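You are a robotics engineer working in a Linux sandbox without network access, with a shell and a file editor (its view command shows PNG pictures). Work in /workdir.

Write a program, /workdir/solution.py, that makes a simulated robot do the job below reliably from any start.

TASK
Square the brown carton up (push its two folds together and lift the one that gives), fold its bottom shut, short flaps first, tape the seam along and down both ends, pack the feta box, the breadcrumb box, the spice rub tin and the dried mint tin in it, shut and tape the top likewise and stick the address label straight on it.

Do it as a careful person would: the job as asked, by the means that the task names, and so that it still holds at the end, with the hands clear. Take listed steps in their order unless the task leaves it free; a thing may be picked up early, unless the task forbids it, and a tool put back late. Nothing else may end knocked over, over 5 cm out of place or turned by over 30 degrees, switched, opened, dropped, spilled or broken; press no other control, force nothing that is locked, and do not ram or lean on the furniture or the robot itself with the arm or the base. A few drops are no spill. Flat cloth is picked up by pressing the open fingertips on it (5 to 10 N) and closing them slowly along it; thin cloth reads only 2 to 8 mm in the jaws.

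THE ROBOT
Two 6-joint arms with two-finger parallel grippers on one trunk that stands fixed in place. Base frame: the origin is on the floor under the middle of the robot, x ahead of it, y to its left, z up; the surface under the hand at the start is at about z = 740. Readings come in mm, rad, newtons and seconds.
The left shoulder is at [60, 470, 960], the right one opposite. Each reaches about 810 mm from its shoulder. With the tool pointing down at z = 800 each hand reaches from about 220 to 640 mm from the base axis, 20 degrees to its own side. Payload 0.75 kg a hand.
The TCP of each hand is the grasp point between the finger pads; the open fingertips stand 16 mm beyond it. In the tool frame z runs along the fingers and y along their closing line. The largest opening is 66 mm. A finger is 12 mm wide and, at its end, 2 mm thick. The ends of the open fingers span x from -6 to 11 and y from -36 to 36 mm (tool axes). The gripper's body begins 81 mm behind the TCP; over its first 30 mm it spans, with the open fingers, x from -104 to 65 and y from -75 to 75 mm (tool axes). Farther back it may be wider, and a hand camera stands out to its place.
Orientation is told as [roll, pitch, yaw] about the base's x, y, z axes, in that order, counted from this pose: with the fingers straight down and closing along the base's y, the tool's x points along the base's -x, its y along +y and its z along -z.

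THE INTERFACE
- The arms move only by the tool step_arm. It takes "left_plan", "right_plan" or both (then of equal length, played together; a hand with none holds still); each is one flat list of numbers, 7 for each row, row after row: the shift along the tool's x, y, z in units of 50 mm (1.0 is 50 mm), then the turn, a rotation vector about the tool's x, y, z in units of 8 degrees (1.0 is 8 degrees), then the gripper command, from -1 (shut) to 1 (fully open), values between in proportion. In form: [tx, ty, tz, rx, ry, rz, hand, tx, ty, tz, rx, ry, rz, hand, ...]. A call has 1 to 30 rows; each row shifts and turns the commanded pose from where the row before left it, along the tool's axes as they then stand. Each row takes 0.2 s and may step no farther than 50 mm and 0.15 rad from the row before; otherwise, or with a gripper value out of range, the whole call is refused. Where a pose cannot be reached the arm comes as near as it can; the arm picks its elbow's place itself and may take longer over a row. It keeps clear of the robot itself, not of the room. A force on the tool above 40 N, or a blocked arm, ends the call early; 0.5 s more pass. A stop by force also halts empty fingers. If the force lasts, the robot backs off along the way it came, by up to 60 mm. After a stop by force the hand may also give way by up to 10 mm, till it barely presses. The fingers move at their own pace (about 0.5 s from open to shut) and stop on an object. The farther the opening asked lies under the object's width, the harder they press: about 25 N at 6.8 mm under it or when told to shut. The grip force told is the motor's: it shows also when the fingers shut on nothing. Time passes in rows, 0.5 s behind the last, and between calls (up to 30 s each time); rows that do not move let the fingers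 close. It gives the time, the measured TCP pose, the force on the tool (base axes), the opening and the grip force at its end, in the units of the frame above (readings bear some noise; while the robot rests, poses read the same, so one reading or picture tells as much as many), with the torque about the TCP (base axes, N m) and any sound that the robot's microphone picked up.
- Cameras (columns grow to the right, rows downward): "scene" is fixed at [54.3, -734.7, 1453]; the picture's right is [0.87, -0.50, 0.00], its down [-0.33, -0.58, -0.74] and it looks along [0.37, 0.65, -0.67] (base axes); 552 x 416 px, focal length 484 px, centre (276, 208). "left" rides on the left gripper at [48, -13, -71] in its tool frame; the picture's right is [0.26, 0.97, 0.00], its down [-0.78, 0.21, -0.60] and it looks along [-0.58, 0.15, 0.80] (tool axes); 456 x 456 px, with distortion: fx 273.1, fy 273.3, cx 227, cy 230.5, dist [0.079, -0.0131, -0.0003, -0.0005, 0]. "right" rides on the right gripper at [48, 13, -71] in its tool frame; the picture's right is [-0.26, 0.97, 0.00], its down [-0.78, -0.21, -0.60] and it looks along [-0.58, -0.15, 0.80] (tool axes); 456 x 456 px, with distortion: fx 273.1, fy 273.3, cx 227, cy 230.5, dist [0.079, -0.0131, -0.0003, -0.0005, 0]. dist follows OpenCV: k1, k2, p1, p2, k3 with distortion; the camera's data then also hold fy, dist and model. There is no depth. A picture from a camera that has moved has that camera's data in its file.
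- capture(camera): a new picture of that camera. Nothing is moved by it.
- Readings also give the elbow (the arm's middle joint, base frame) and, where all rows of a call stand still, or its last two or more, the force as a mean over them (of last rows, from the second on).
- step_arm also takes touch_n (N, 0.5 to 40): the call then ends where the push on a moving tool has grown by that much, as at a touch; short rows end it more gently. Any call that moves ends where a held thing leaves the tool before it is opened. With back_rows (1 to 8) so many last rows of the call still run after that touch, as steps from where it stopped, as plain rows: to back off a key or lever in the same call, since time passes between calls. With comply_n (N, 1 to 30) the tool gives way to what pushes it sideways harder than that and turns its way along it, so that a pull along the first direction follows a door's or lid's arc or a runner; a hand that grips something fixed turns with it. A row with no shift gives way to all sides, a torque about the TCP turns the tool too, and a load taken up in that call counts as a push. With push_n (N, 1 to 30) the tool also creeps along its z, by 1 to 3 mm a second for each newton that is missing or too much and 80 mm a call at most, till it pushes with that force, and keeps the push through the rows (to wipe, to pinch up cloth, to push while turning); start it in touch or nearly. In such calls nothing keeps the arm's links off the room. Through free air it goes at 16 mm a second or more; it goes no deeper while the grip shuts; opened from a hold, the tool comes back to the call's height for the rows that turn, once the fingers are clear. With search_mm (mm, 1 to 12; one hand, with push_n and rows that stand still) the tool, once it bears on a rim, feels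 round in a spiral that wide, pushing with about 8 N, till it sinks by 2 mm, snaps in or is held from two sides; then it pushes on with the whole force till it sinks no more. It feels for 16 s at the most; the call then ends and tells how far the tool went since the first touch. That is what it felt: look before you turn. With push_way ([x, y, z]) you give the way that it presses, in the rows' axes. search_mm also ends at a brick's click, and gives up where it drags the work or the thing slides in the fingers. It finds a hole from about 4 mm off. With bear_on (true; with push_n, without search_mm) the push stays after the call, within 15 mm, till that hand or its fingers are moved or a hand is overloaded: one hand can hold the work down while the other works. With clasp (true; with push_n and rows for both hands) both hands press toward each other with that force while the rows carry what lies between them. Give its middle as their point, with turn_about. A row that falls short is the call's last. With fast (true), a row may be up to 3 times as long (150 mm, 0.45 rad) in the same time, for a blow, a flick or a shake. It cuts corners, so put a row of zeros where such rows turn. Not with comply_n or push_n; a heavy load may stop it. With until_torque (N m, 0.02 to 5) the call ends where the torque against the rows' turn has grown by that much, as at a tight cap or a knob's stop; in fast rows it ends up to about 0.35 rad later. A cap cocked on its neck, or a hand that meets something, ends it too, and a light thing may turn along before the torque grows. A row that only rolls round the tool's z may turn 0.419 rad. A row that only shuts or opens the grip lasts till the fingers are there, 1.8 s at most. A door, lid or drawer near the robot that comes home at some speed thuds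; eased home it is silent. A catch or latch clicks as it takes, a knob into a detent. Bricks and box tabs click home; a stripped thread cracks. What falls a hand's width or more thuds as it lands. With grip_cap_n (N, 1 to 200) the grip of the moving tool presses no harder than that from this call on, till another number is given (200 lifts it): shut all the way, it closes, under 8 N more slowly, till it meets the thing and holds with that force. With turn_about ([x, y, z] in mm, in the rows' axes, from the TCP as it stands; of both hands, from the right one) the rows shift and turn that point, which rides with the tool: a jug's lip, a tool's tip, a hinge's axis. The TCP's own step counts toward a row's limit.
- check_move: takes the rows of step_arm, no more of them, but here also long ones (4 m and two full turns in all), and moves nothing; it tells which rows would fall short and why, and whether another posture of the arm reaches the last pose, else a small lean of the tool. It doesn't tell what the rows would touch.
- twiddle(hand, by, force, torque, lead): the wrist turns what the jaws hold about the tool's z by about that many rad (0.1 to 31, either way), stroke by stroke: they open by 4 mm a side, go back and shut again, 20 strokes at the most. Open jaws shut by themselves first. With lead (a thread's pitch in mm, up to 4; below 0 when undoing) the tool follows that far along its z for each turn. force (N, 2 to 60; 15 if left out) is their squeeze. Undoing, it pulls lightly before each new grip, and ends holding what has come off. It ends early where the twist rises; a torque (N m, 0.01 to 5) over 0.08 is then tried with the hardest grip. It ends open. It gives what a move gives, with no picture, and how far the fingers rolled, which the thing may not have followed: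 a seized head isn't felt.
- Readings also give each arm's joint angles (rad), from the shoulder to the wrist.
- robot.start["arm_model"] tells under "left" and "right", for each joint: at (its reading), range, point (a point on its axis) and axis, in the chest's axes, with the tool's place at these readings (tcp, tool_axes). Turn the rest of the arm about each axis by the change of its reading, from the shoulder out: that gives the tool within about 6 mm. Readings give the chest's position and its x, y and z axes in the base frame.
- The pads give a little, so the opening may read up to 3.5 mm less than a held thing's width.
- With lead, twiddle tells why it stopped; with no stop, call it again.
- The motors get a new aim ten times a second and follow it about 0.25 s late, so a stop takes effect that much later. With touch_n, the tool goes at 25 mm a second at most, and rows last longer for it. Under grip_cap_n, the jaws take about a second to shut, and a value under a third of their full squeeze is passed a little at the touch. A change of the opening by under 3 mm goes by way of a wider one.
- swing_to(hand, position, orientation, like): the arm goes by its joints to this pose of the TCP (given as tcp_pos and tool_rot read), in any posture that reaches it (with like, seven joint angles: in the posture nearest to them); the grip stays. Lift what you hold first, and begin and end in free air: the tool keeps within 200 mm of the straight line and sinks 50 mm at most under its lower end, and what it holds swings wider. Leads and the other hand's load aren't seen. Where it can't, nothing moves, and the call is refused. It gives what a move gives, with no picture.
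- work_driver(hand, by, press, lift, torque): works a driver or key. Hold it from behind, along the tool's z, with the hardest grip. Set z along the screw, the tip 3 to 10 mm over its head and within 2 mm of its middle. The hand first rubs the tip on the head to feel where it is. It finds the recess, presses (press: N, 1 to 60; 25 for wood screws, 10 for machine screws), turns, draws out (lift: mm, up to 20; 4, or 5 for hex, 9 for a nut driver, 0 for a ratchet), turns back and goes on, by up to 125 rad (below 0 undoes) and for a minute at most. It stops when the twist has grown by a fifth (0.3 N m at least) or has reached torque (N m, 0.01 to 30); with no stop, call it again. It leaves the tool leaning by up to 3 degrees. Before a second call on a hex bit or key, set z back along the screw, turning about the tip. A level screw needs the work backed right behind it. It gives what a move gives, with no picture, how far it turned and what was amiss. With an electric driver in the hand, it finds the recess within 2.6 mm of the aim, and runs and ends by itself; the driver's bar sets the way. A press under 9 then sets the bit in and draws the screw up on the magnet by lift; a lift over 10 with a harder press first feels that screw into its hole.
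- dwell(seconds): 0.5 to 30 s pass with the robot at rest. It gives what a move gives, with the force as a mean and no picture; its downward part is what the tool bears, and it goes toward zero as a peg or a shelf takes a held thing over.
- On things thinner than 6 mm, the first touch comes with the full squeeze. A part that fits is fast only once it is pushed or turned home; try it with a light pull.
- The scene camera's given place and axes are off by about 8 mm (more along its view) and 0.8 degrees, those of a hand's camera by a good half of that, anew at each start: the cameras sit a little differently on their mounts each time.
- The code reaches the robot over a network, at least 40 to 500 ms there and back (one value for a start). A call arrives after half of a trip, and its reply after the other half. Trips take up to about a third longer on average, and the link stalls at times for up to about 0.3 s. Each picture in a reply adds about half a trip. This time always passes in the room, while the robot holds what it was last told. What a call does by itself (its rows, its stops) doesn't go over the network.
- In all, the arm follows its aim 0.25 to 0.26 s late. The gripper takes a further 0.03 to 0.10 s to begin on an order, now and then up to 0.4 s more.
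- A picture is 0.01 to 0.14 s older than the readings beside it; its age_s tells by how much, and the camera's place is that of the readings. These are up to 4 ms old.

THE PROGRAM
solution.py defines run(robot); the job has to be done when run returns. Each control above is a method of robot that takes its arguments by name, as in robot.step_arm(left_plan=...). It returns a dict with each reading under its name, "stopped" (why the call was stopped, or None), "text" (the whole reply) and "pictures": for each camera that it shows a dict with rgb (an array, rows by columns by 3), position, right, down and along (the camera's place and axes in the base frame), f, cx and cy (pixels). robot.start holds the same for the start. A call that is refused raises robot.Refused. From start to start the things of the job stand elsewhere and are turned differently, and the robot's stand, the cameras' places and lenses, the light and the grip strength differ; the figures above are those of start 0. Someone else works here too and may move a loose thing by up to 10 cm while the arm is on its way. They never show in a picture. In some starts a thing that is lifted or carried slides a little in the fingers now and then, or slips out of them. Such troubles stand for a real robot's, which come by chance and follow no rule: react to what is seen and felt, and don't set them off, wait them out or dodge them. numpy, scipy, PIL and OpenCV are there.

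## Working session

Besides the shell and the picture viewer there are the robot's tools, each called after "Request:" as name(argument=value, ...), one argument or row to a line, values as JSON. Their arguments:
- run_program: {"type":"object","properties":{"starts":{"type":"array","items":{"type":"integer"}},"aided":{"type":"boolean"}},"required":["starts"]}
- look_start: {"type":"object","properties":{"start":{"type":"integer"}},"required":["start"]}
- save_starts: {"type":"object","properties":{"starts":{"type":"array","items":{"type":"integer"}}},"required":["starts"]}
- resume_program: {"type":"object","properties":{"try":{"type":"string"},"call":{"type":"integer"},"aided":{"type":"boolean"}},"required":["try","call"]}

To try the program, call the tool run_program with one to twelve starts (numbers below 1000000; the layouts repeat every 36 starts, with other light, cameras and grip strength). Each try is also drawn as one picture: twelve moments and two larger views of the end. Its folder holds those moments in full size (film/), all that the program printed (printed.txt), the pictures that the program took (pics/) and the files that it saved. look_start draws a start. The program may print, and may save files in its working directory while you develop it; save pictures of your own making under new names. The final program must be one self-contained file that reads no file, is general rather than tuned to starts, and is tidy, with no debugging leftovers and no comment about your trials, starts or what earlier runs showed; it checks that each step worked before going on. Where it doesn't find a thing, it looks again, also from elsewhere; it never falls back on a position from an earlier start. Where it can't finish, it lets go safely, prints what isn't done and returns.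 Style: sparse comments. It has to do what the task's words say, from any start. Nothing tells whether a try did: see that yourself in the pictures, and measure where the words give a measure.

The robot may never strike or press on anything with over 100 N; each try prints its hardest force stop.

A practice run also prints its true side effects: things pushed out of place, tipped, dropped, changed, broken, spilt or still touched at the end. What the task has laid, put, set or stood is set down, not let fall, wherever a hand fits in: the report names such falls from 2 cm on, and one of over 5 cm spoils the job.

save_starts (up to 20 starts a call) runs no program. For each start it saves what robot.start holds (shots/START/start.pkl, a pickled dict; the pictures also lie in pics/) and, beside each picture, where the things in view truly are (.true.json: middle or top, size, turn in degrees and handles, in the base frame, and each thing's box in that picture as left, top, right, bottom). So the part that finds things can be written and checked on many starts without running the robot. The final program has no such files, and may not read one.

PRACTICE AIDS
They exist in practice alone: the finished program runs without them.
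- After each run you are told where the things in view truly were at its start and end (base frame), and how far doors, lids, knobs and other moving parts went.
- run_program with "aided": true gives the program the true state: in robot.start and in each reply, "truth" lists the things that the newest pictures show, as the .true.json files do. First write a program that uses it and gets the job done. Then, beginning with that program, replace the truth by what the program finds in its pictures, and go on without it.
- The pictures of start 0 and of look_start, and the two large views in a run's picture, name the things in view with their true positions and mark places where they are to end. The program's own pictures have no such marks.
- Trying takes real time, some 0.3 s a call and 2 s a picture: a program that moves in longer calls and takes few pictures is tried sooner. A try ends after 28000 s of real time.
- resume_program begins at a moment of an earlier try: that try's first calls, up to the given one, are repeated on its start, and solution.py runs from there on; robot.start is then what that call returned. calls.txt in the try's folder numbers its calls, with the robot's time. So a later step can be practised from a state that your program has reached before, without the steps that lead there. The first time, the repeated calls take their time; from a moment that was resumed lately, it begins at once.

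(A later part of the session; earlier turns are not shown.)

Request:
run_program(
  starts=[177,178,161,174,181,183,186,190,194,197],
  aided=true,
)

```text
start 177: the program ran to its end; ended at 1164 s after 427 calls; force stops 0; side effects: none; picture: runs/073_start177/film.png
truly, at the start (base frame, mm): brown carton middle [423.0, -79.0, 742.0], turned -64.0 degrees; feta box middle [340.0, 174.0, 766.0], turned 84.0 degrees; brown carton inside top [383.0, -98.0, 823.0], turned -64.0 degrees; breadcrumb box middle [436.0, 165.0, 768.0], turned 84.0 degrees; spice rub tin middle [351.0, 284.0, 767.0], turned -6.0 degrees; dried mint tin middle [446.0, 274.0, 769.0], turned -6.0 degrees; address label middle [588.0, 173.0, 815.0], turned -70.0 degrees; brown carton left bottom flap middle [329.0, -86.0, 748.0], turned to 0.0 degrees (shut 90.0, open 0.0); goods board middle [393.0, 217.0, 744.0], turned -6.0 degrees; brown carton front bottom flap middle [341.0, -119.0, 742.0], turned to 0.0 degrees (shut 90.0, open 0.0); brown carton left wall middle [407.0, -47.0, 748.0], turned to 2.0 degrees (shut 90.0, open 0.0); brown carton left top flap middle [485.0, -8.0, 748.0], turned to 0.0 degrees (shut 90.0, open 0.0); brown carton front top flap middle [504.0, -38.0, 742.0], turned to 0.0 degrees (shut 90.0, open 0.0); brown carton back bottom flap middle [411.0, -262.0, 751.0], turned to 0.0 degrees (shut 90.0, open 0.0); label feeder middle [613.0, 182.0, 777.0], turned -70.0 degrees; brown carton back wall middle [493.0, -222.0, 751.0], turned to 178.0 degrees (shut 90.0, open 0.0)
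truly, at the end (base frame, mm): brown carton middle [450.0, -165.0, 792.0], turned -53.0 degrees; feta box middle [354.0, -234.0, 762.0], turned 36.0 degrees; brown carton inside top [384.0, -214.0, 748.0], turned -53.0 degrees; breadcrumb box middle [436.0, 165.0, 768.0], turned 84.0 degrees; spice rub tin middle [422.0, -183.0, 763.0], turned 1.0 degrees; dried mint tin middle [421.0, -186.0, 803.0], turned 91.0 degrees; address label middle [588.0, 173.0, 815.0], turned -70.0 degrees; brown carton right top flap middle [455.0, -309.0, 880.0], turned to 0.0 degrees (shut 90.0, open 0.0); brown carton back top flap middle [295.0, -284.0, 868.0], turned to -51.4 degrees (shut 90.0, open 0.0); brown carton right wall middle [455.0, -309.0, 792.0], turned to 88.6 degrees (shut 90.0, open 0.0); brown carton back wall middle [320.0, -265.0, 792.0], turned to 91.4 degrees (shut 90.0, open 0.0); brown carton left top flap middle [315.0, -121.0, 880.0], turned to 0.0 degrees (shut 90.0, open 0.0); brown carton front top flap middle [477.0, -145.0, 866.0], turned to -56.4 degrees (shut 90.0, open 0.0); brown carton right bottom flap middle [430.0, -277.0, 746.0], turned to 89.9 degrees (shut 90.0, open 0.0); brown carton back bottom flap middle [353.0, -241.0, 742.0], turned to 90.1 degrees (shut 90.0, open 0.0); goods board middle [393.0, 217.0, 744.0], turned -6.0 degrees
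truly, parts that move: brown carton left bottom flap turns from 90 (shut) to 0 (open) degrees: 0 at the start, 0 to 144.2 on the way, 89.9 at the end; brown carton front bottom flap turns from 90 (shut) to 0 (open) degrees: 0 at the start, 0 to 90.3 on the way, 90.2 at the end; brown carton left wall turns from 90 (shut) to 0 (open) degrees: 2 at the start, 2 to 135.1 on the way, 88.6 at the end; brown carton left top flap turns from 90 (shut) to 0 (open) degrees: 0 at the start, 0 to 0 on the way, 0 at the end; brown carton front top flap turns from 90 (shut) to 0 (open) degrees: 0 at the start, -96.7 to 1.4 on the way, -56.4 at the end; brown carton back bottom flap turns from 90 (shut) to 0 (open) degrees: 0 at the start, 0 to 90.4 on the way, 90.1 at the end; brown carton back wall turns from 90 (shut) to 0 (open) degrees: 178 at the start, 45 to 178 on the way, 91.4 at the end; brown carton right bottom flap turns from 90 (shut) to 0 (open) degrees: -0 at the start, -0 to 144.2 on the way, 89.9 at the end
Trouble: the feta box does not show where it was
424 FAILED the breadcrumb box is out of reach ['fill', 'pack_all']

start 178: the program ran to its end; ended at 916 s after 417 calls; force stops 0; side effects: none; picture: runs/073_start178/film.png
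truly, at the start (base frame, mm): brown carton middle [409.0, -137.0, 742.0], turned -103.0 degrees; feta box middle [322.0, 155.0, 766.0], turned 6.0 degrees; brown carton inside top [366.0, -127.0, 823.0], turned -103.0 degrees; breadcrumb box middle [332.0, 59.0, 768.0], turned 6.0 degrees; spice rub tin middle [431.0, 166.0, 767.0], turned -84.0 degrees; dried mint tin middle [441.0, 70.0, 769.0], turned -84.0 degrees; address label middle [573.0, 33.0, 815.0], turned -85.0 degrees; goods board middle [375.0, 112.0, 744.0], turned -84.0 degrees; brown carton left bottom flap middle [332.0, -83.0, 748.0], turned to 0.0 degrees (shut 90.0, open 0.0); brown carton front bottom flap middle [320.0, -116.0, 742.0], turned to 0.0 degrees (shut 90.0, open 0.0); brown carton left wall middle [417.0, -103.0, 748.0], turned to 2.0 degrees (shut 90.0, open 0.0); brown carton back bottom flap middle [284.0, -272.0, 751.0], turned to 0.0 degrees (shut 90.0, open 0.0); brown carton back wall middle [373.0, -293.0, 751.0], turned to 178.0 degrees (shut 90.0, open 0.0); brown carton left top flap middle [502.0, -123.0, 748.0], turned to 0.0 degrees (shut 90.0, open 0.0); brown carton front top flap middle [498.0, -158.0, 742.0], turned to 0.0 degrees (shut 90.0, open 0.0); label feeder middle [599.0, 36.0, 777.0], turned -85.0 degrees
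truly, at the end (base frame, mm): brown carton middle [449.0, -172.0, 792.0], turned -54.0 degrees; feta box middle [358.0, -241.0, 762.0], turned 36.0 degrees; breadcrumb box middle [356.0, -242.0, 800.0], turned 36.0 degrees; spice rub tin middle [432.0, 165.0, 767.0], turned -84.0 degrees; dried mint tin middle [426.0, -190.0, 765.0], turned 13.0 degrees; address label middle [573.0, 33.0, 815.0], turned -85.0 degrees; brown carton right top flap middle [453.0, -315.0, 880.0], turned to 0.0 degrees (shut 90.0, open 0.0); brown carton back top flap middle [293.0, -289.0, 869.0], turned to -50.8 degrees (shut 90.0, open 0.0); brown carton right wall middle [453.0, -316.0, 792.0], turned to 88.9 degrees (shut 90.0, open 0.0); brown carton back wall middle [319.0, -270.0, 792.0], turned to 91.1 degrees (shut 90.0, open 0.0); brown carton left top flap middle [315.0, -127.0, 880.0], turned to -0.0 degrees (shut 90.0, open 0.0); brown carton front top flap middle [477.0, -152.0, 865.0], turned to -57.0 degrees (shut 90.0, open 0.0); brown carton right bottom flap middle [428.0, -283.0, 746.0], turned to 89.9 degrees (shut 90.0, open 0.0); brown carton back bottom flap middle [352.0, -246.0, 742.0], turned to 90.0 degrees (shut 90.0, open 0.0); brown carton left wall middle [315.0, -127.0, 792.0], turned to 88.9 degrees (shut 90.0, open 0.0); brown carton front bottom flap middle [417.0, -196.0, 742.0], turned to 90.2 degrees (shut 90.0, open 0.0)
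truly, parts that move: brown carton left bottom flap turns from 90 (shut) to 0 (open) degrees: 0 at the start, 0 to 142.9 on the way, 89.9 at the end; brown carton front bottom flap turns from 90 (shut) to 0 (open) degrees: 0 at the start, -0.1 to 90.3 on the way, 90.2 at the end; brown carton left wall turns from 90 (shut) to 0 (open) degrees: 2 at the start, 2 to 135 on the way, 88.9 at the end; brown carton back bottom flap turns from 90 (shut) to 0 (open) degrees: 0 at the start, 0 to 90.3 on the way, 90 at the end; brown carton back wall turns from 90 (shut) to 0 (open) degrees: 178 at the start, 45 to 178 on the way, 91.1 at the end; brown carton left top flap turns from 90 (shut) to 0 (open) degrees: 0 at the start, 0 to 0 on the way, -0 at the end; brown carton front top flap turns from 90 (shut) to 0 (open) degrees: 0 at the start, -98.6 to 1.4 on the way, -57 at the end; brown carton right wall turns from 90 (shut) to 0 (open) degrees: 2 at the start, 2 to 135 on the way, 88.9 at the end
58 STOP ['drag']
Trouble: left hand out of reach, approached as far as the arm can: row 11 (row 11: the arm would meet the robot's body; short by 3.0 mm and 0.0 rad)
Trouble: the left arm finds no room to work
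Trouble: the left arm finds no room to work
Trouble: the left arm finds no room to work
Trouble: the left arm finds no room to work
Trouble: the left arm finds no room to work
Trouble: the left arm finds no room to work
Trouble: the left arm finds no room to work
Trouble: the left arm finds no room to work
414 FAILED the spice rub tin is out of reach ['fill', 'pack_all']

start 161: the program ran to its end; ended at 1456 s after 701 calls; force stops 0; side effects: none; picture: runs/073_start161/film.png
truly, at the start (base frame, mm): feta box middle [459.0, 255.0, 766.0], turned -77.0 degrees; brown carton inside top [449.0, -134.0, 823.0], turned -111.0 degrees; breadcrumb box middle [366.0, 235.0, 768.0], turned -77.0 degrees; spice rub tin middle [483.0, 148.0, 767.0], turned -167.0 degrees; dried mint tin middle [390.0, 127.0, 769.0], turned -167.0 degrees; address label middle [642.0, 87.0, 815.0], turned -85.0 degrees; brown carton back bottom flap middle [347.0, -266.0, 751.0], turned to 0.0 degrees (shut 90.0, open 0.0); brown carton front bottom flap middle [405.0, -117.0, 742.0], turned to 0.0 degrees (shut 90.0, open 0.0); goods board middle [423.0, 198.0, 744.0], turned -167.0 degrees; brown carton left bottom flap middle [422.0, -86.0, 748.0], turned to 0.0 degrees (shut 90.0, open 0.0); brown carton back wall middle [432.0, -299.0, 751.0], turned to 178.0 degrees (shut 90.0, open 0.0); brown carton left wall middle [503.0, -118.0, 748.0], turned to 2.0 degrees (shut 90.0, open 0.0); brown carton back top flap middle [517.0, -333.0, 751.0], turned to 0.0 degrees (shut 90.0, open 0.0); brown carton front top flap middle [575.0, -184.0, 742.0], turned to 0.0 degrees (shut 90.0, open 0.0); brown carton left top flap middle [585.0, -150.0, 748.0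], turned to 0.0 degrees (shut 90.0, open 0.0); label feeder middle [668.0, 89.0, 777.0], turned -85.0 degrees
truly, at the end (base frame, mm): brown carton middle [458.0, -172.0, 792.0], turned -53.0 degrees; address label middle [361.0, -243.0, 845.0], turned -143.0 degrees; brown carton right top flap middle [438.0, -284.0, 839.0], turned to 90.0 degrees (shut 90.0, open 0.0); brown carton back top flap middle [362.0, -249.0, 843.0], turned to 90.3 degrees (shut 90.0, open 0.0); brown carton front top flap middle [425.0, -197.0, 843.0], turned to 90.2 degrees (shut 90.0, open 0.0); brown carton back wall middle [329.0, -273.0, 792.0], turned to 91.3 degrees (shut 90.0, open 0.0); brown carton right wall middle [463.0, -316.0, 792.0], turned to 88.7 degrees (shut 90.0, open 0.0); brown carton left top flap middle [349.0, -161.0, 839.0], turned to 90.0 degrees (shut 90.0, open 0.0); red tape gun middle [464.0, -520.0, 769.0], turned -5.0 degrees; brown carton left wall middle [323.0, -129.0, 792.0], turned to 88.7 degrees (shut 90.0, open 0.0); goods board middle [423.0, 198.0, 744.0], turned -167.0 degrees
truly, parts that move: brown carton back bottom flap turns from 90 (shut) to 0 (open) degrees: 0 at the start, 0 to 90.3 on the way, 90 at the end; brown carton front bottom flap turns from 90 (shut) to 0 (open) degrees: 0 at the start, 0 to 90.3 on the way, 90 at the end; brown carton left bottom flap turns from 90 (shut) to 0 (open) degrees: 0 at the start, 0 to 144.1 on the way, 89.8 at the end; brown carton back wall turns from 90 (shut) to 0 (open) degrees: 178 at the start, 45 to 178 on the way, 91.3 at the end; brown carton left wall turns from 90 (shut) to 0 (open) degrees: 2 at the start, 2 to 135 on the way, 88.7 at the end; brown carton back top flap turns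 from 90 (shut) to 0 (open) degrees: 0 at the start, -89.3 to 90.3 on the way, 90.3 at the end; brown carton front top flap turns from 90 (shut) to 0 (open) degrees: 0 at the start, -99 to 90.3 on the way, 90.2 at the end; brown carton left top flap turns from 90 (shut) to 0 (open) degrees: 0 at the start, 0 to 144.2 on the way, 90 at the end
Trouble: the feta box does not show where it was
Trouble: the breadcrumb box does not show where it was
Trouble: the robot refused: it found no way there; nothing moved
Trouble: the robot refused: it found no way there; nothing moved
Trouble: the robot refused: it found no way there; nothing moved
Trouble: the robot refused: it found no way there; nothing moved
D9@698/1447s

start 174: the program ran to its end; ended at 1131 s after 556 calls; force stops 0; side effects: none; picture: runs/073_start174/film.png
truly, at the start (base frame, mm): brown carton middle [454.0, -149.0, 742.0], turned -106.0 degrees; feta box middle [483.0, 80.0, 766.0], turned -174.0 degrees; brown carton inside top [411.0, -137.0, 823.0], turned -106.0 degrees; breadcrumb box middle [473.0, 176.0, 768.0], turned -174.0 degrees; spice rub tin middle [374.0, 69.0, 767.0], turned 96.0 degrees; dried mint tin middle [364.0, 164.0, 769.0], turned 96.0 degrees; address label middle [617.0, 82.0, 815.0], turned -106.0 degrees; goods board middle [430.0, 123.0, 744.0], turned 96.0 degrees; brown carton left bottom flap middle [379.0, -92.0, 748.0], turned to 0.0 degrees (shut 90.0, open 0.0); brown carton front bottom flap middle [366.0, -124.0, 742.0], turned to 0.0 degrees (shut 90.0, open 0.0); brown carton left wall middle [463.0, -115.0, 748.0], turned to 2.0 degrees (shut 90.0, open 0.0); brown carton back bottom flap middle [323.0, -278.0, 751.0],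 turned to 0.0 degrees (shut 90.0, open 0.0); brown carton right bottom flap middle [317.0, -313.0, 745.0], turned to -0.0 degrees (shut 90.0, open 0.0); label feeder middle [642.0, 74.0, 777.0], turned -106.0 degrees; brown carton back wall middle [410.0, -303.0, 751.0], turned to 178.0 degrees (shut 90.0, open 0.0); brown carton left top flap middle [548.0, -139.0, 748.0], turned to 0.0 degrees (shut 90.0, open 0.0)
truly, at the end (base frame, mm): brown carton middle [452.0, -172.0, 792.0], turned -51.0 degrees; address label middle [360.0, -248.0, 845.0], turned -140.0 degrees; brown carton right top flap middle [437.0, -284.0, 839.0], turned to 90.0 degrees (shut 90.0, open 0.0); brown carton back top flap middle [358.0, -252.0, 843.0], turned to 90.3 degrees (shut 90.0, open 0.0); brown carton front top flap middle [420.0, -197.0, 843.0], turned to 90.2 degrees (shut 90.0, open 0.0); brown carton back wall middle [327.0, -277.0, 792.0], turned to 91.2 degrees (shut 90.0, open 0.0); brown carton right wall middle [463.0, -315.0, 792.0], turned to 88.8 degrees (shut 90.0, open 0.0); brown carton left top flap middle [342.0, -165.0, 839.0], turned to 90.0 degrees (shut 90.0, open 0.0); red tape gun middle [485.0, -502.0, 769.0], turned -1.0 degrees; brown carton left wall middle [316.0, -134.0, 792.0], turned to 88.8 degrees (shut 90.0, open 0.0); goods board middle [430.0, 123.0, 744.0], turned 96.0 degrees
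truly, parts that move: brown carton left bottom flap turns from 90 (shut) to 0 (open) degrees: 0 at the start, 0 to 143.9 on the way, 89.8 at the end; brown carton front bottom flap turns from 90 (shut) to 0 (open) degrees: 0 at the start, 0 to 90.3 on the way, 90 at the end; brown carton left wall turns from 90 (shut) to 0 (open) degrees: 2 at the start, 2 to 135 on the way, 88.8 at the end; brown carton back bottom flap turns from 90 (shut) to 0 (open) degrees: 0 at the start, 0 to 90.3 on the way, 90 at the end; brown carton right bottom flap turns from 90 (shut) to 0 (open) degrees: -0 at the start, -0 to 143.6 on the way, 89.8 at the end; brown carton back wall turns from 90 (shut) to 0 (open) degrees: 178 at the start, 45 to 178 on the way, 91.2 at the end; brown carton left top flap turns from 90 (shut) to 0 (open) degrees: 0 at the start, 0 to 144.3 on the way, 90 at the end; brown carton right wall turns from 90 (shut) to 0 (open) degrees: 2 at the start, 2 to 135 on the way, 88.8 at the end
Trouble: the breadcrumb box does not show where it was
D9@553/1124s

start 181: the program ran to its end; ended at 1094 s after 553 calls; force stops 0; side effects: none; picture: runs/073_start181/film.png
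truly, at the start (base frame, mm): brown carton middle [403.0, -144.0, 742.0], turned -74.0 degrees; feta box middle [328.0, 136.0, 766.0], turned 81.0 degrees; brown carton inside top [360.0, -156.0, 823.0], turned -74.0 degrees; breadcrumb box middle [422.0, 120.0, 768.0], turned 81.0 degrees; spice rub tin middle [346.0, 244.0, 767.0], turned -9.0 degrees; dried mint tin middle [440.0, 229.0, 769.0], turned -9.0 degrees; address label middle [597.0, 118.0, 815.0], turned -73.0 degrees; brown carton left bottom flap middle [309.0, -134.0, 748.0], turned to 0.0 degrees (shut 90.0, open 0.0); brown carton left wall middle [393.0, -110.0, 748.0], turned to 2.0 degrees (shut 90.0, open 0.0); brown carton front bottom flap middle [315.0, -169.0, 742.0], turned to 0.0 degrees (shut 90.0, open 0.0); goods board middle [383.0, 175.0, 744.0], turned -9.0 degrees; brown carton left top flap middle [477.0, -86.0, 748.0], turned to 0.0 degrees (shut 90.0, open 0.0); brown carton front top flap middle [491.0, -118.0, 742.0], turned to 0.0 degrees (shut 90.0, open 0.0); brown carton back bottom flap middle [360.0, -323.0, 751.0], turned to 0.0 degrees (shut 90.0, open 0.0); brown carton back wall middle [447.0, -297.0, 751.0], turned to 178.0 degrees (shut 90.0, open 0.0); brown carton right bottom flap middle [373.0, -355.0, 745.0], turned to -0.0 degrees (shut 90.0, open 0.0)
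truly, at the end (base frame, mm): brown carton middle [446.0, -172.0, 792.0], turned -53.0 degrees; address label middle [351.0, -240.0, 845.0], turned -142.0 degrees; brown carton right top flap middle [427.0, -283.0, 839.0], turned to 89.9 degrees (shut 90.0, open 0.0); brown carton back top flap middle [349.0, -247.0, 843.0], turned to 90.2 degrees (shut 90.0, open 0.0); brown carton front top flap middle [414.0, -196.0, 843.0], turned to 90.2 degrees (shut 90.0, open 0.0); brown carton right wall middle [452.0, -315.0, 792.0], turned to 89.2 degrees (shut 90.0, open 0.0); brown carton back wall middle [317.0, -272.0, 792.0], turned to 90.8 degrees (shut 90.0, open 0.0); brown carton left top flap middle [336.0, -161.0, 839.0], turned to 89.9 degrees (shut 90.0, open 0.0); red tape gun middle [421.0, -514.0, 769.0], turned 15.0 degrees; brown carton left wall middle [311.0, -129.0, 792.0], turned to 89.2 degrees (shut 90.0, open 0.0)
truly, parts that move: brown carton left bottom flap turns from 90 (shut) to 0 (open) degrees: 0 at the start, 0 to 143.8 on the way, 89.8 at the end; brown carton left wall turns from 90 (shut) to 0 (open) degrees: 2 at the start, 2 to 135.1 on the way, 89.2 at the end; brown carton front bottom flap turns from 90 (shut) to 0 (open) degrees: 0 at the start, 0 to 90.3 on the way, 90 at the end; brown carton left top flap turns from 90 (shut) to 0 (open) degrees: 0 at the start, 0 to 144 on the way, 89.9 at the end; brown carton front top flap turns from 90 (shut) to 0 (open) degrees: 0 at the start, -94.4 to 90.3 on the way, 90.2 at the end; brown carton back bottom flap turns from 90 (shut) to 0 (open) degrees: 0 at the start, 0 to 90.3 on the way, 90 at the end; brown carton back wall turns from 90 (shut) to 0 (open) degrees: 178 at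 the start, 45 to 178 on the way, 90.8 at the end; brown carton right bottom flap turns from 90 (shut) to 0 (open) degrees: -0 at the start, -0 to 142.7 on the way, 89.8 at the end
D9@550/1088s

start 183: the program ran to its end; ended at 967 s after 399 calls; force stops 0; side effects: none; picture: runs/073_start183/film.png
truly, at the start (base frame, mm): brown carton middle [452.0, -166.0, 742.0], turned -125.0 degrees; feta box middle [428.0, 229.0, 766.0], turned -94.0 degrees; brown carton inside top [415.0, -141.0, 823.0], turned -125.0 degrees; breadcrumb box middle [332.0, 236.0, 768.0], turned -94.0 degrees; spice rub tin middle [420.0, 120.0, 767.0], turned 176.0 degrees; dried mint tin middle [324.0, 127.0, 769.0], turned 176.0 degrees; address label middle [591.0, 68.0, 815.0], turned -95.0 degrees; goods board middle [376.0, 185.0, 744.0], turned 176.0 degrees; brown carton front bottom flap middle [377.0, -114.0, 742.0], turned to 0.0 degrees (shut 90.0, open 0.0); brown carton left bottom flap middle [400.0, -87.0, 748.0], turned to 0.0 degrees (shut 90.0, open 0.0); brown carton back bottom flap middle [285.0, -245.0, 751.0], turned to 0.0 degrees (shut 90.0, open 0.0); brown carton right bottom flap middle [269.0, -276.0, 745.0], turned to -0.0 degrees (shut 90.0, open 0.0); brown carton left wall middle [472.0, -137.0, 748.0], turned to 2.0 degrees (shut 90.0, open 0.0); brown carton back wall middle [360.0, -297.0, 751.0], turned to 178.0 degrees (shut 90.0, open 0.0); brown carton right wall middle [340.0, -326.0, 745.0], turned to 2.0 degrees (shut 90.0, open 0.0); label feeder middle [617.0, 65.0, 777.0], turned -95.0 degrees
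truly, at the end (base frame, mm): brown carton middle [458.0, -169.0, 792.0], turned -53.0 degrees; feta box middle [428.0, 229.0, 766.0], turned -94.0 degrees; brown carton inside top [393.0, -218.0, 748.0], turned -53.0 degrees; breadcrumb box middle [366.0, -240.0, 764.0], turned -144.0 degrees; spice rub tin middle [433.0, -190.0, 763.0], turned 122.0 degrees; dried mint tin middle [429.0, -195.0, 803.0], turned 154.0 degrees; address label middle [591.0, 68.0, 815.0], turned -95.0 degrees; brown carton right top flap middle [463.0, -311.0, 880.0], turned to 0.0 degrees (shut 90.0, open 0.0); brown carton back top flap middle [303.0, -286.0, 869.0], turned to -50.3 degrees (shut 90.0, open 0.0); brown carton right wall middle [463.0, -312.0, 792.0], turned to 89.7 degrees (shut 90.0, open 0.0); brown carton back wall middle [328.0, -268.0, 792.0], turned to 90.3 degrees (shut 90.0, open 0.0); brown carton front top flap middle [485.0, -148.0, 866.0], turned to -56.5 degrees (shut 90.0, open 0.0); brown carton right bottom flap middle [439.0, -279.0, 746.0], turned to 89.9 degrees (shut 90.0, open 0.0); brown carton back bottom flap middle [360.0, -243.0, 742.0], turned to 90.1 degrees (shut 90.0, open 0.0); brown carton left wall middle [323.0, -125.0, 792.0], turned to 89.7 degrees (shut 90.0, open 0.0); brown carton front bottom flap middle [426.0, -193.0, 742.0], turned to 90.1 degrees (shut 90.0, open 0.0)
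truly, parts that move: brown carton front bottom flap turns from 90 (shut) to 0 (open) degrees: 0 at the start, 0 to 90.3 on the way, 90.1 at the end; brown carton left bottom flap turns from 90 (shut) to 0 (open) degrees: 0 at the start, 0 to 140.5 on the way, 89.8 at the end; brown carton back bottom flap turns from 90 (shut) to 0 (open) degrees: 0 at the start, 0 to 90.3 on the way, 90.1 at the end; brown carton right bottom flap turns from 90 (shut) to 0 (open) degrees: -0 at the start, -0 to 143.9 on the way, 89.9 at the end; brown carton left wall turns from 90 (shut) to 0 (open) degrees: 2 at the start, 2 to 135 on the way, 89.7 at the end; brown carton back wall turns from 90 (shut) to 0 (open) degrees: 178 at the start, 45 to 178 on the way, 90.3 at the end; brown carton right wall turns from 90 (shut) to 0 (open) degrees: 2 at the start, 2 to 135 on the way, 89.7 at the end; brown carton back top flap turns from 90 (shut) to 0 (open) degrees: 0 at the start, -87.5 to 2 on the way, -50.3 at the end
396 FAILED the feta box is out of reach ['fill', 'pack_all']

start 186: the program ran to its end; ended at 1293 s after 632 calls; force stops 0; side effects: none; picture: runs/073_start186/film.png
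truly, at the start (base frame, mm): brown carton middle [406.0, -197.0, 742.0], turned -61.0 degrees; feta box middle [337.0, 238.0, 766.0], turned -1.0 degrees; brown carton inside top [367.0, -219.0, 823.0], turned -61.0 degrees; breadcrumb box middle [336.0, 142.0, 768.0], turned -1.0 degrees; spice rub tin middle [447.0, 237.0, 767.0], turned -91.0 degrees; dried mint tin middle [446.0, 141.0, 769.0], turned -91.0 degrees; address label middle [587.0, 88.0, 815.0], turned -86.0 degrees; brown carton left wall middle [389.0, -167.0, 748.0], turned to 2.0 degrees (shut 90.0, open 0.0); brown carton left bottom flap middle [313.0, -209.0, 748.0], turned to 0.0 degrees (shut 90.0, open 0.0); brown carton left top flap middle [465.0, -124.0, 748.0], turned to 0.0 degrees (shut 90.0, open 0.0); brown carton front bottom flap middle [326.0, -242.0, 742.0], turned to 0.0 degrees (shut 90.0, open 0.0); brown carton front top flap middle [486.0, -153.0, 742.0], turned to 0.0 degrees (shut 90.0, open 0.0); brown carton back wall middle [483.0, -337.0, 751.0], turned to 178.0 degrees (shut 90.0, open 0.0); goods board middle [385.0, 189.0, 744.0], turned -91.0 degrees; brown carton back bottom flap middle [404.0, -381.0, 751.0], turned to 0.0 degrees (shut 90.0, open 0.0); brown carton back top flap middle [563.0, -293.0, 751.0], turned to 0.0 degrees (shut 90.0, open 0.0)
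truly, at the end (base frame, mm): brown carton middle [470.0, -177.0, 792.0], turned -52.0 degrees; address label middle [380.0, -251.0, 846.0], turned -141.0 degrees; brown carton back top flap middle [376.0, -256.0, 843.0], turned to 90.3 degrees (shut 90.0, open 0.0); brown carton right top flap middle [454.0, -289.0, 839.0], turned to 90.0 degrees (shut 90.0, open 0.0); brown carton back wall middle [344.0, -281.0, 792.0], turned to 91.4 degrees (shut 90.0, open 0.0); brown carton front top flap middle [438.0, -202.0, 843.0], turned to 90.2 degrees (shut 90.0, open 0.0); brown carton right wall middle [480.0, -321.0, 792.0], turned to 88.6 degrees (shut 90.0, open 0.0); brown carton left top flap middle [361.0, -169.0, 839.0], turned to 90.0 degrees (shut 90.0, open 0.0); red tape gun middle [432.0, -556.0, 769.0], turned -10.0 degrees; brown carton left wall middle [335.0, -137.0, 792.0], turned to 88.6 degrees (shut 90.0, open 0.0); goods board middle [385.0, 189.0, 744.0], turned -91.0 degrees
truly, parts that move: brown carton left wall turns from 90 (shut) to 0 (open) degrees: 2 at the start, 2 to 135.1 on the way, 88.6 at the end; brown carton left bottom flap turns from 90 (shut) to 0 (open) degrees: 0 at the start, 0 to 143.8 on the way, 89.8 at the end; brown carton left top flap turns from 90 (shut) to 0 (open) degrees: 0 at the start, 0 to 144.4 on the way, 90 at the end; brown carton front bottom flap turns from 90 (shut) to 0 (open) degrees: 0 at the start, 0 to 90.4 on the way, 90 at the end; brown carton front top flap turns from 90 (shut) to 0 (open) degrees: 0 at the start, -100.4 to 90.3 on the way, 90.2 at the end; brown carton back wall turns from 90 (shut) to 0 (open) degrees: 178 at the start, 45 to 178 on the way, 91.4 at the end; brown carton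 back bottom flap turns from 90 (shut) to 0 (open) degrees: 0 at the start, 0 to 90.4 on the way, 90 at the end; brown carton back top flap turns from 90 (shut) to 0 (open) degrees: 0 at the start, -92.3 to 90.4 on the way, 90.3 at the end
503 SOUND ['cross_edge'] snap, rip
505 SOUND ['tear_off'] snap
Trouble: the tape does not run along the seam
D9@629/1285s

start 190: the program ran to its end; ended at 687 s after 301 calls; force stops 0; side effects: none; picture: runs/073_start190/film.png
truly, at the start (base frame, mm): brown carton middle [420.0, -121.0, 742.0], turned -71.0 degrees; feta box middle [411.0, 109.0, 766.0], turned -178.0 degrees; brown carton inside top [377.0, -136.0, 823.0], turned -71.0 degrees; breadcrumb box middle [407.0, 205.0, 768.0], turned -178.0 degrees; spice rub tin middle [301.0, 105.0, 767.0], turned 92.0 degrees; dried mint tin middle [297.0, 201.0, 769.0], turned 92.0 degrees; address label middle [572.0, 143.0, 815.0], turned -95.0 degrees; brown carton left bottom flap middle [325.0, -117.0, 748.0], turned to 0.0 degrees (shut 90.0, open 0.0); brown carton front bottom flap middle [333.0, -151.0, 742.0], turned to 0.0 degrees (shut 90.0, open 0.0); goods board middle [361.0, 155.0, 744.0], turned 92.0 degrees; brown carton left wall middle [408.0, -88.0, 748.0], turned to 2.0 degrees (shut 90.0, open 0.0); brown carton back bottom flap middle [386.0, -302.0, 751.0], turned to 0.0 degrees (shut 90.0, open 0.0); brown carton left top flap middle [491.0, -59.0, 748.0], turned to 0.0 degrees (shut 90.0, open 0.0); brown carton front top flap middle [506.0, -91.0, 742.0], turned to 0.0 degrees (shut 90.0, open 0.0); brown carton back wall middle [472.0, -272.0, 751.0], turned to 178.0 degrees (shut 90.0, open 0.0); brown carton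 right bottom flap middle [401.0, -334.0, 745.0], turned to -0.0 degrees (shut 90.0, open 0.0)
truly, at the end (base frame, mm): brown carton middle [453.0, -162.0, 792.0], turned -53.0 degrees; feta box middle [391.0, -30.0, 758.0], turned -179.0 degrees; brown carton inside top [388.0, -211.0, 748.0], turned -53.0 degrees; breadcrumb box middle [407.0, 205.0, 768.0], turned -178.0 degrees; spice rub tin middle [301.0, 105.0, 767.0], turned 92.0 degrees; dried mint tin middle [297.0, 201.0, 769.0], turned 92.0 degrees; address label middle [572.0, 143.0, 815.0], turned -95.0 degrees; brown carton right top flap middle [459.0, -306.0, 880.0], turned to 0.0 degrees (shut 90.0, open 0.0); brown carton back top flap middle [299.0, -283.0, 868.0], turned to -52.2 degrees (shut 90.0, open 0.0); brown carton right wall middle [459.0, -306.0, 792.0], turned to 88.6 degrees (shut 90.0, open 0.0); brown carton back wall middle [325.0, -263.0, 792.0], turned to 91.4 degrees (shut 90.0, open 0.0); brown carton left top flap middle [318.0, -119.0, 880.0], turned to 0.0 degrees (shut 90.0, open 0.0); brown carton front top flap middle [480.0, -142.0, 866.0], turned to -55.3 degrees (shut 90.0, open 0.0); brown carton right bottom flap middle [434.0, -274.0, 746.0], turned to 89.9 degrees (shut 90.0, open 0.0); brown carton back bottom flap middle [357.0, -239.0, 742.0], turned to 90.1 degrees (shut 90.0, open 0.0); brown carton left wall middle [318.0, -119.0, 792.0], turned to 88.6 degrees (shut 90.0, open 0.0)
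truly, parts that move: brown carton left bottom flap turns from 90 (shut) to 0 (open) degrees: 0 at the start, 0 to 143.4 on the way, 89.9 at the end; brown carton front bottom flap turns from 90 (shut) to 0 (open) degrees: 0 at the start, 0 to 90.3 on the way, 90.2 at the end; brown carton left wall turns from 90 (shut) to 0 (open) degrees: 2 at the start, 2 to 135.1 on the way, 88.6 at the end; brown carton back bottom flap turns from 90 (shut) to 0 (open) degrees: 0 at the start, 0 to 90.3 on the way, 90.1 at the end; brown carton left top flap turns from 90 (shut) to 0 (open) degrees: 0 at the start, 0 to 0 on the way, 0 at the end; brown carton front top flap turns from 90 (shut) to 0 (open) degrees: 0 at the start, -95.4 to 1.3 on the way, -55.3 at the end; brown carton back wall turns from 90 (shut) to 0 (open) degrees: 178 at the start, 45 to 178 on the way, 91.4 at the end; brown carton right bottom flap turns from 90 (shut) to 0 (open) degrees: -0 at the start, -0 to 144.3 on the way, 89.9 at the end
Trouble: the feta box does not show where it was
298 FAILED the feta box is not in sight ['fill', 'pack_all', 'pack', 'inspect']

start 194: the program ran to its end; ended at 1151 s after 618 calls; force stops 0; side effects: none; picture: runs/073_start194/film.png
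truly, at the start (base frame, mm): brown carton middle [392.0, -130.0, 742.0], turned -102.0 degrees; feta box middle [423.0, 110.0, 766.0], turned -173.0 degrees; brown carton inside top [348.0, -121.0, 823.0], turned -102.0 degrees; breadcrumb box middle [411.0, 205.0, 768.0], turned -173.0 degrees; spice rub tin middle [314.0, 96.0, 767.0], turned 97.0 degrees; dried mint tin middle [302.0, 191.0, 769.0], turned 97.0 degrees; address label middle [588.0, 146.0, 815.0], turned -53.0 degrees; goods board middle [369.0, 151.0, 744.0], turned 97.0 degrees; brown carton front bottom flap middle [302.0, -111.0, 742.0], turned to -0.0 degrees (shut 90.0, open 0.0); brown carton left bottom flap middle [314.0, -77.0, 748.0], turned to 0.0 degrees (shut 90.0, open 0.0); brown carton back bottom flap middle [269.0, -267.0, 751.0], turned to 0.0 degrees (shut 90.0, open 0.0); brown carton left wall middle [399.0, -96.0, 748.0], turned to 2.0 degrees (shut 90.0, open 0.0); brown carton back wall middle [358.0, -286.0, 751.0], turned to 178.0 degrees (shut 90.0, open 0.0); brown carton right bottom flap middle [265.0, -302.0, 745.0], turned to -0.0 degrees (shut 90.0, open 0.0); brown carton right wall middle [351.0, -321.0, 745.0], turned to 2.0 degrees (shut 90.0, open 0.0); brown carton left top flap middle [485.0, -114.0, 748.0], turned to 0.0 degrees (shut 90.0, open 0.0)
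truly, at the end (base frame, mm): brown carton middle [454.0, -160.0, 792.0], turned -53.0 degrees; address label middle [588.0, 146.0, 815.0], turned -53.0 degrees; brown carton right top flap middle [435.0, -272.0, 839.0], turned to 90.2 degrees (shut 90.0, open 0.0); brown carton back top flap middle [358.0, -236.0, 843.0], turned to 90.2 degrees (shut 90.0, open 0.0); brown carton right wall middle [460.0, -304.0, 792.0], turned to 88.7 degrees (shut 90.0, open 0.0); brown carton front top flap middle [421.0, -184.0, 843.0], turned to 90.3 degrees (shut 90.0, open 0.0); brown carton back wall middle [325.0, -261.0, 792.0], turned to 91.3 degrees (shut 90.0, open 0.0); brown carton left top flap middle [345.0, -149.0, 839.0], turned to 90.3 degrees (shut 90.0, open 0.0); red tape gun middle [444.0, -479.0, 769.0], turned -15.0 degrees; brown carton left wall middle [319.0, -117.0, 792.0], turned to 88.7 degrees (shut 90.0, open 0.0); goods board middle [369.0, 151.0, 744.0], turned 97.0 degrees
truly, parts that move: brown carton front bottom flap turns from 90 (shut) to 0 (open) degrees: -0 at the start, -0 to 90.3 on the way, 90 at the end; brown carton left bottom flap turns from 90 (shut) to 0 (open) degrees: 0 at the start, 0 to 144.4 on the way, 89.8 at the end; brown carton back bottom flap turns from 90 (shut) to 0 (open) degrees: 0 at the start, 0 to 90.3 on the way, 90 at the end; brown carton left wall turns from 90 (shut) to 0 (open) degrees: 2 at the start, 2 to 135 on the way, 88.7 at the end; brown carton back wall turns from 90 (shut) to 0 (open) degrees: 178 at the start, 45 to 178 on the way, 91.3 at the end; brown carton right bottom flap turns from 90 (shut) to 0 (open) degrees: -0 at the start, -0 to 143.7 on the way, 89.8 at the end; brown carton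 right wall turns from 90 (shut) to 0 (open) degrees: 2 at the start, 2 to 135 on the way, 88.7 at the end; brown carton left top flap turns from 90 (shut) to 0 (open) degrees: 0 at the start, 0 to 144.8 on the way, 90.3 at the end
Trouble: the roller of the tape gun is not in sight
Trouble: the load has left the hand
315 STOP ['pick_up']
Trouble: stopped in row 4 (right hand): the held thing left the tool; the commanded pose is now the measured one
Trouble: the label is out of reach
Trouble: the address label is not in sight
Trouble: the address label is not in sight
615 FAILED the label is not on the carton ['address', 'stick_label']

start 197: the program ran to its end; ended at 1094 s after 483 calls; force stops 0; side effects: none; picture: runs/073_start197/film.png
truly, at the start (base frame, mm): brown carton middle [490.0, -151.0, 742.0], turned -111.0 degrees; feta box middle [459.0, 255.0, 766.0], turned -78.0 degrees; brown carton inside top [449.0, -134.0, 823.0], turned -111.0 degrees; breadcrumb box middle [366.0, 234.0, 768.0], turned -78.0 degrees; spice rub tin middle [483.0, 148.0, 767.0], turned -168.0 degrees; dried mint tin middle [390.0, 127.0, 769.0], turned -168.0 degrees; address label middle [642.0, 87.0, 815.0], turned -85.0 degrees; goods board middle [423.0, 198.0, 744.0], turned -168.0 degrees; brown carton front bottom flap middle [405.0, -117.0, 742.0], turned to 0.0 degrees (shut 90.0, open 0.0); brown carton left bottom flap middle [422.0, -86.0, 748.0], turned to 0.0 degrees (shut 90.0, open 0.0); brown carton back bottom flap middle [347.0, -266.0, 751.0], turned to 0.0 degrees (shut 90.0, open 0.0); brown carton right bottom flap middle [338.0, -300.0, 745.0], turned to -0.0 degrees (shut 90.0, open 0.0); brown carton left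 wall middle [503.0, -118.0, 748.0], turned to 2.0 degrees (shut 90.0, open 0.0); brown carton back wall middle [432.0, -300.0, 751.0], turned to 178.0 degrees (shut 90.0, open 0.0); brown carton right wall middle [419.0, -332.0, 745.0], turned to 2.0 degrees (shut 90.0, open 0.0)
truly, at the end (base frame, mm): brown carton middle [448.0, -166.0, 792.0], turned -53.0 degrees; feta box middle [439.0, 7.0, 758.0], turned 0.0 degrees; brown carton inside top [382.0, -215.0, 748.0], turned -53.0 degrees; breadcrumb box middle [356.0, -237.0, 764.0], turned -143.0 degrees; spice rub tin middle [483.0, 148.0, 767.0], turned -167.0 degrees; dried mint tin middle [422.0, -187.0, 765.0], turned -161.0 degrees; address label middle [642.0, 87.0, 815.0], turned -85.0 degrees; brown carton right top flap middle [452.0, -310.0, 880.0], turned to 1.4 degrees (shut 90.0, open 0.0); brown carton back top flap middle [293.0, -286.0, 869.0], turned to -51.0 degrees (shut 90.0, open 0.0); brown carton right wall middle [453.0, -310.0, 792.0], turned to 88.6 degrees (shut 90.0, open 0.0); brown carton back wall middle [319.0, -267.0, 792.0], turned to 91.4 degrees (shut 90.0, open 0.0); brown carton left top flap middle [314.0, -124.0, 880.0], turned to 1.4 degrees (shut 90.0, open 0.0); brown carton front top flap middle [475.0, -146.0, 865.0], turned to -56.7 degrees (shut 90.0, open 0.0); brown carton right bottom flap middle [428.0, -278.0, 745.0], turned to 89.8 degrees (shut 90.0, open 0.0); brown carton back bottom flap middle [351.0, -242.0, 742.0], turned to 90.0 degrees (shut 90.0, open 0.0); goods board middle [423.0, 198.0, 744.0], turned -167.0 degrees
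truly, parts that move: brown carton front bottom flap turns from 90 (shut) to 0 (open) degrees: 0 at the start, 0 to 90.3 on the way, 90.1 at the end; brown carton left bottom flap turns from 90 (shut) to 0 (open) degrees: 0 at the start, 0 to 145.4 on the way, 89.8 at the end; brown carton back bottom flap turns from 90 (shut) to 0 (open) degrees: 0 at the start, 0 to 90.3 on the way, 90 at the end; brown carton right bottom flap turns from 90 (shut) to 0 (open) degrees: -0 at the start, -0 to 144.1 on the way, 89.8 at the end; brown carton left wall turns from 90 (shut) to 0 (open) degrees: 2 at the start, 2 to 135 on the way, 88.6 at the end; brown carton back wall turns from 90 (shut) to 0 (open) degrees: 178 at the start, 45 to 178 on the way, 91.4 at the end; brown carton right wall turns from 90 (shut) to 0 (open) degrees: 2 at the start, 2 to 135 on the way, 88.6 at the end; brown carton right top flap turns from 90 (shut) to 0 (open) degrees: -0 at the start, -0 to 9.7 on the way, 1.4 at the end
Trouble: the feta box does not show where it was
480 FAILED the feta box is out of reach ['fill', 'pack_all']
```

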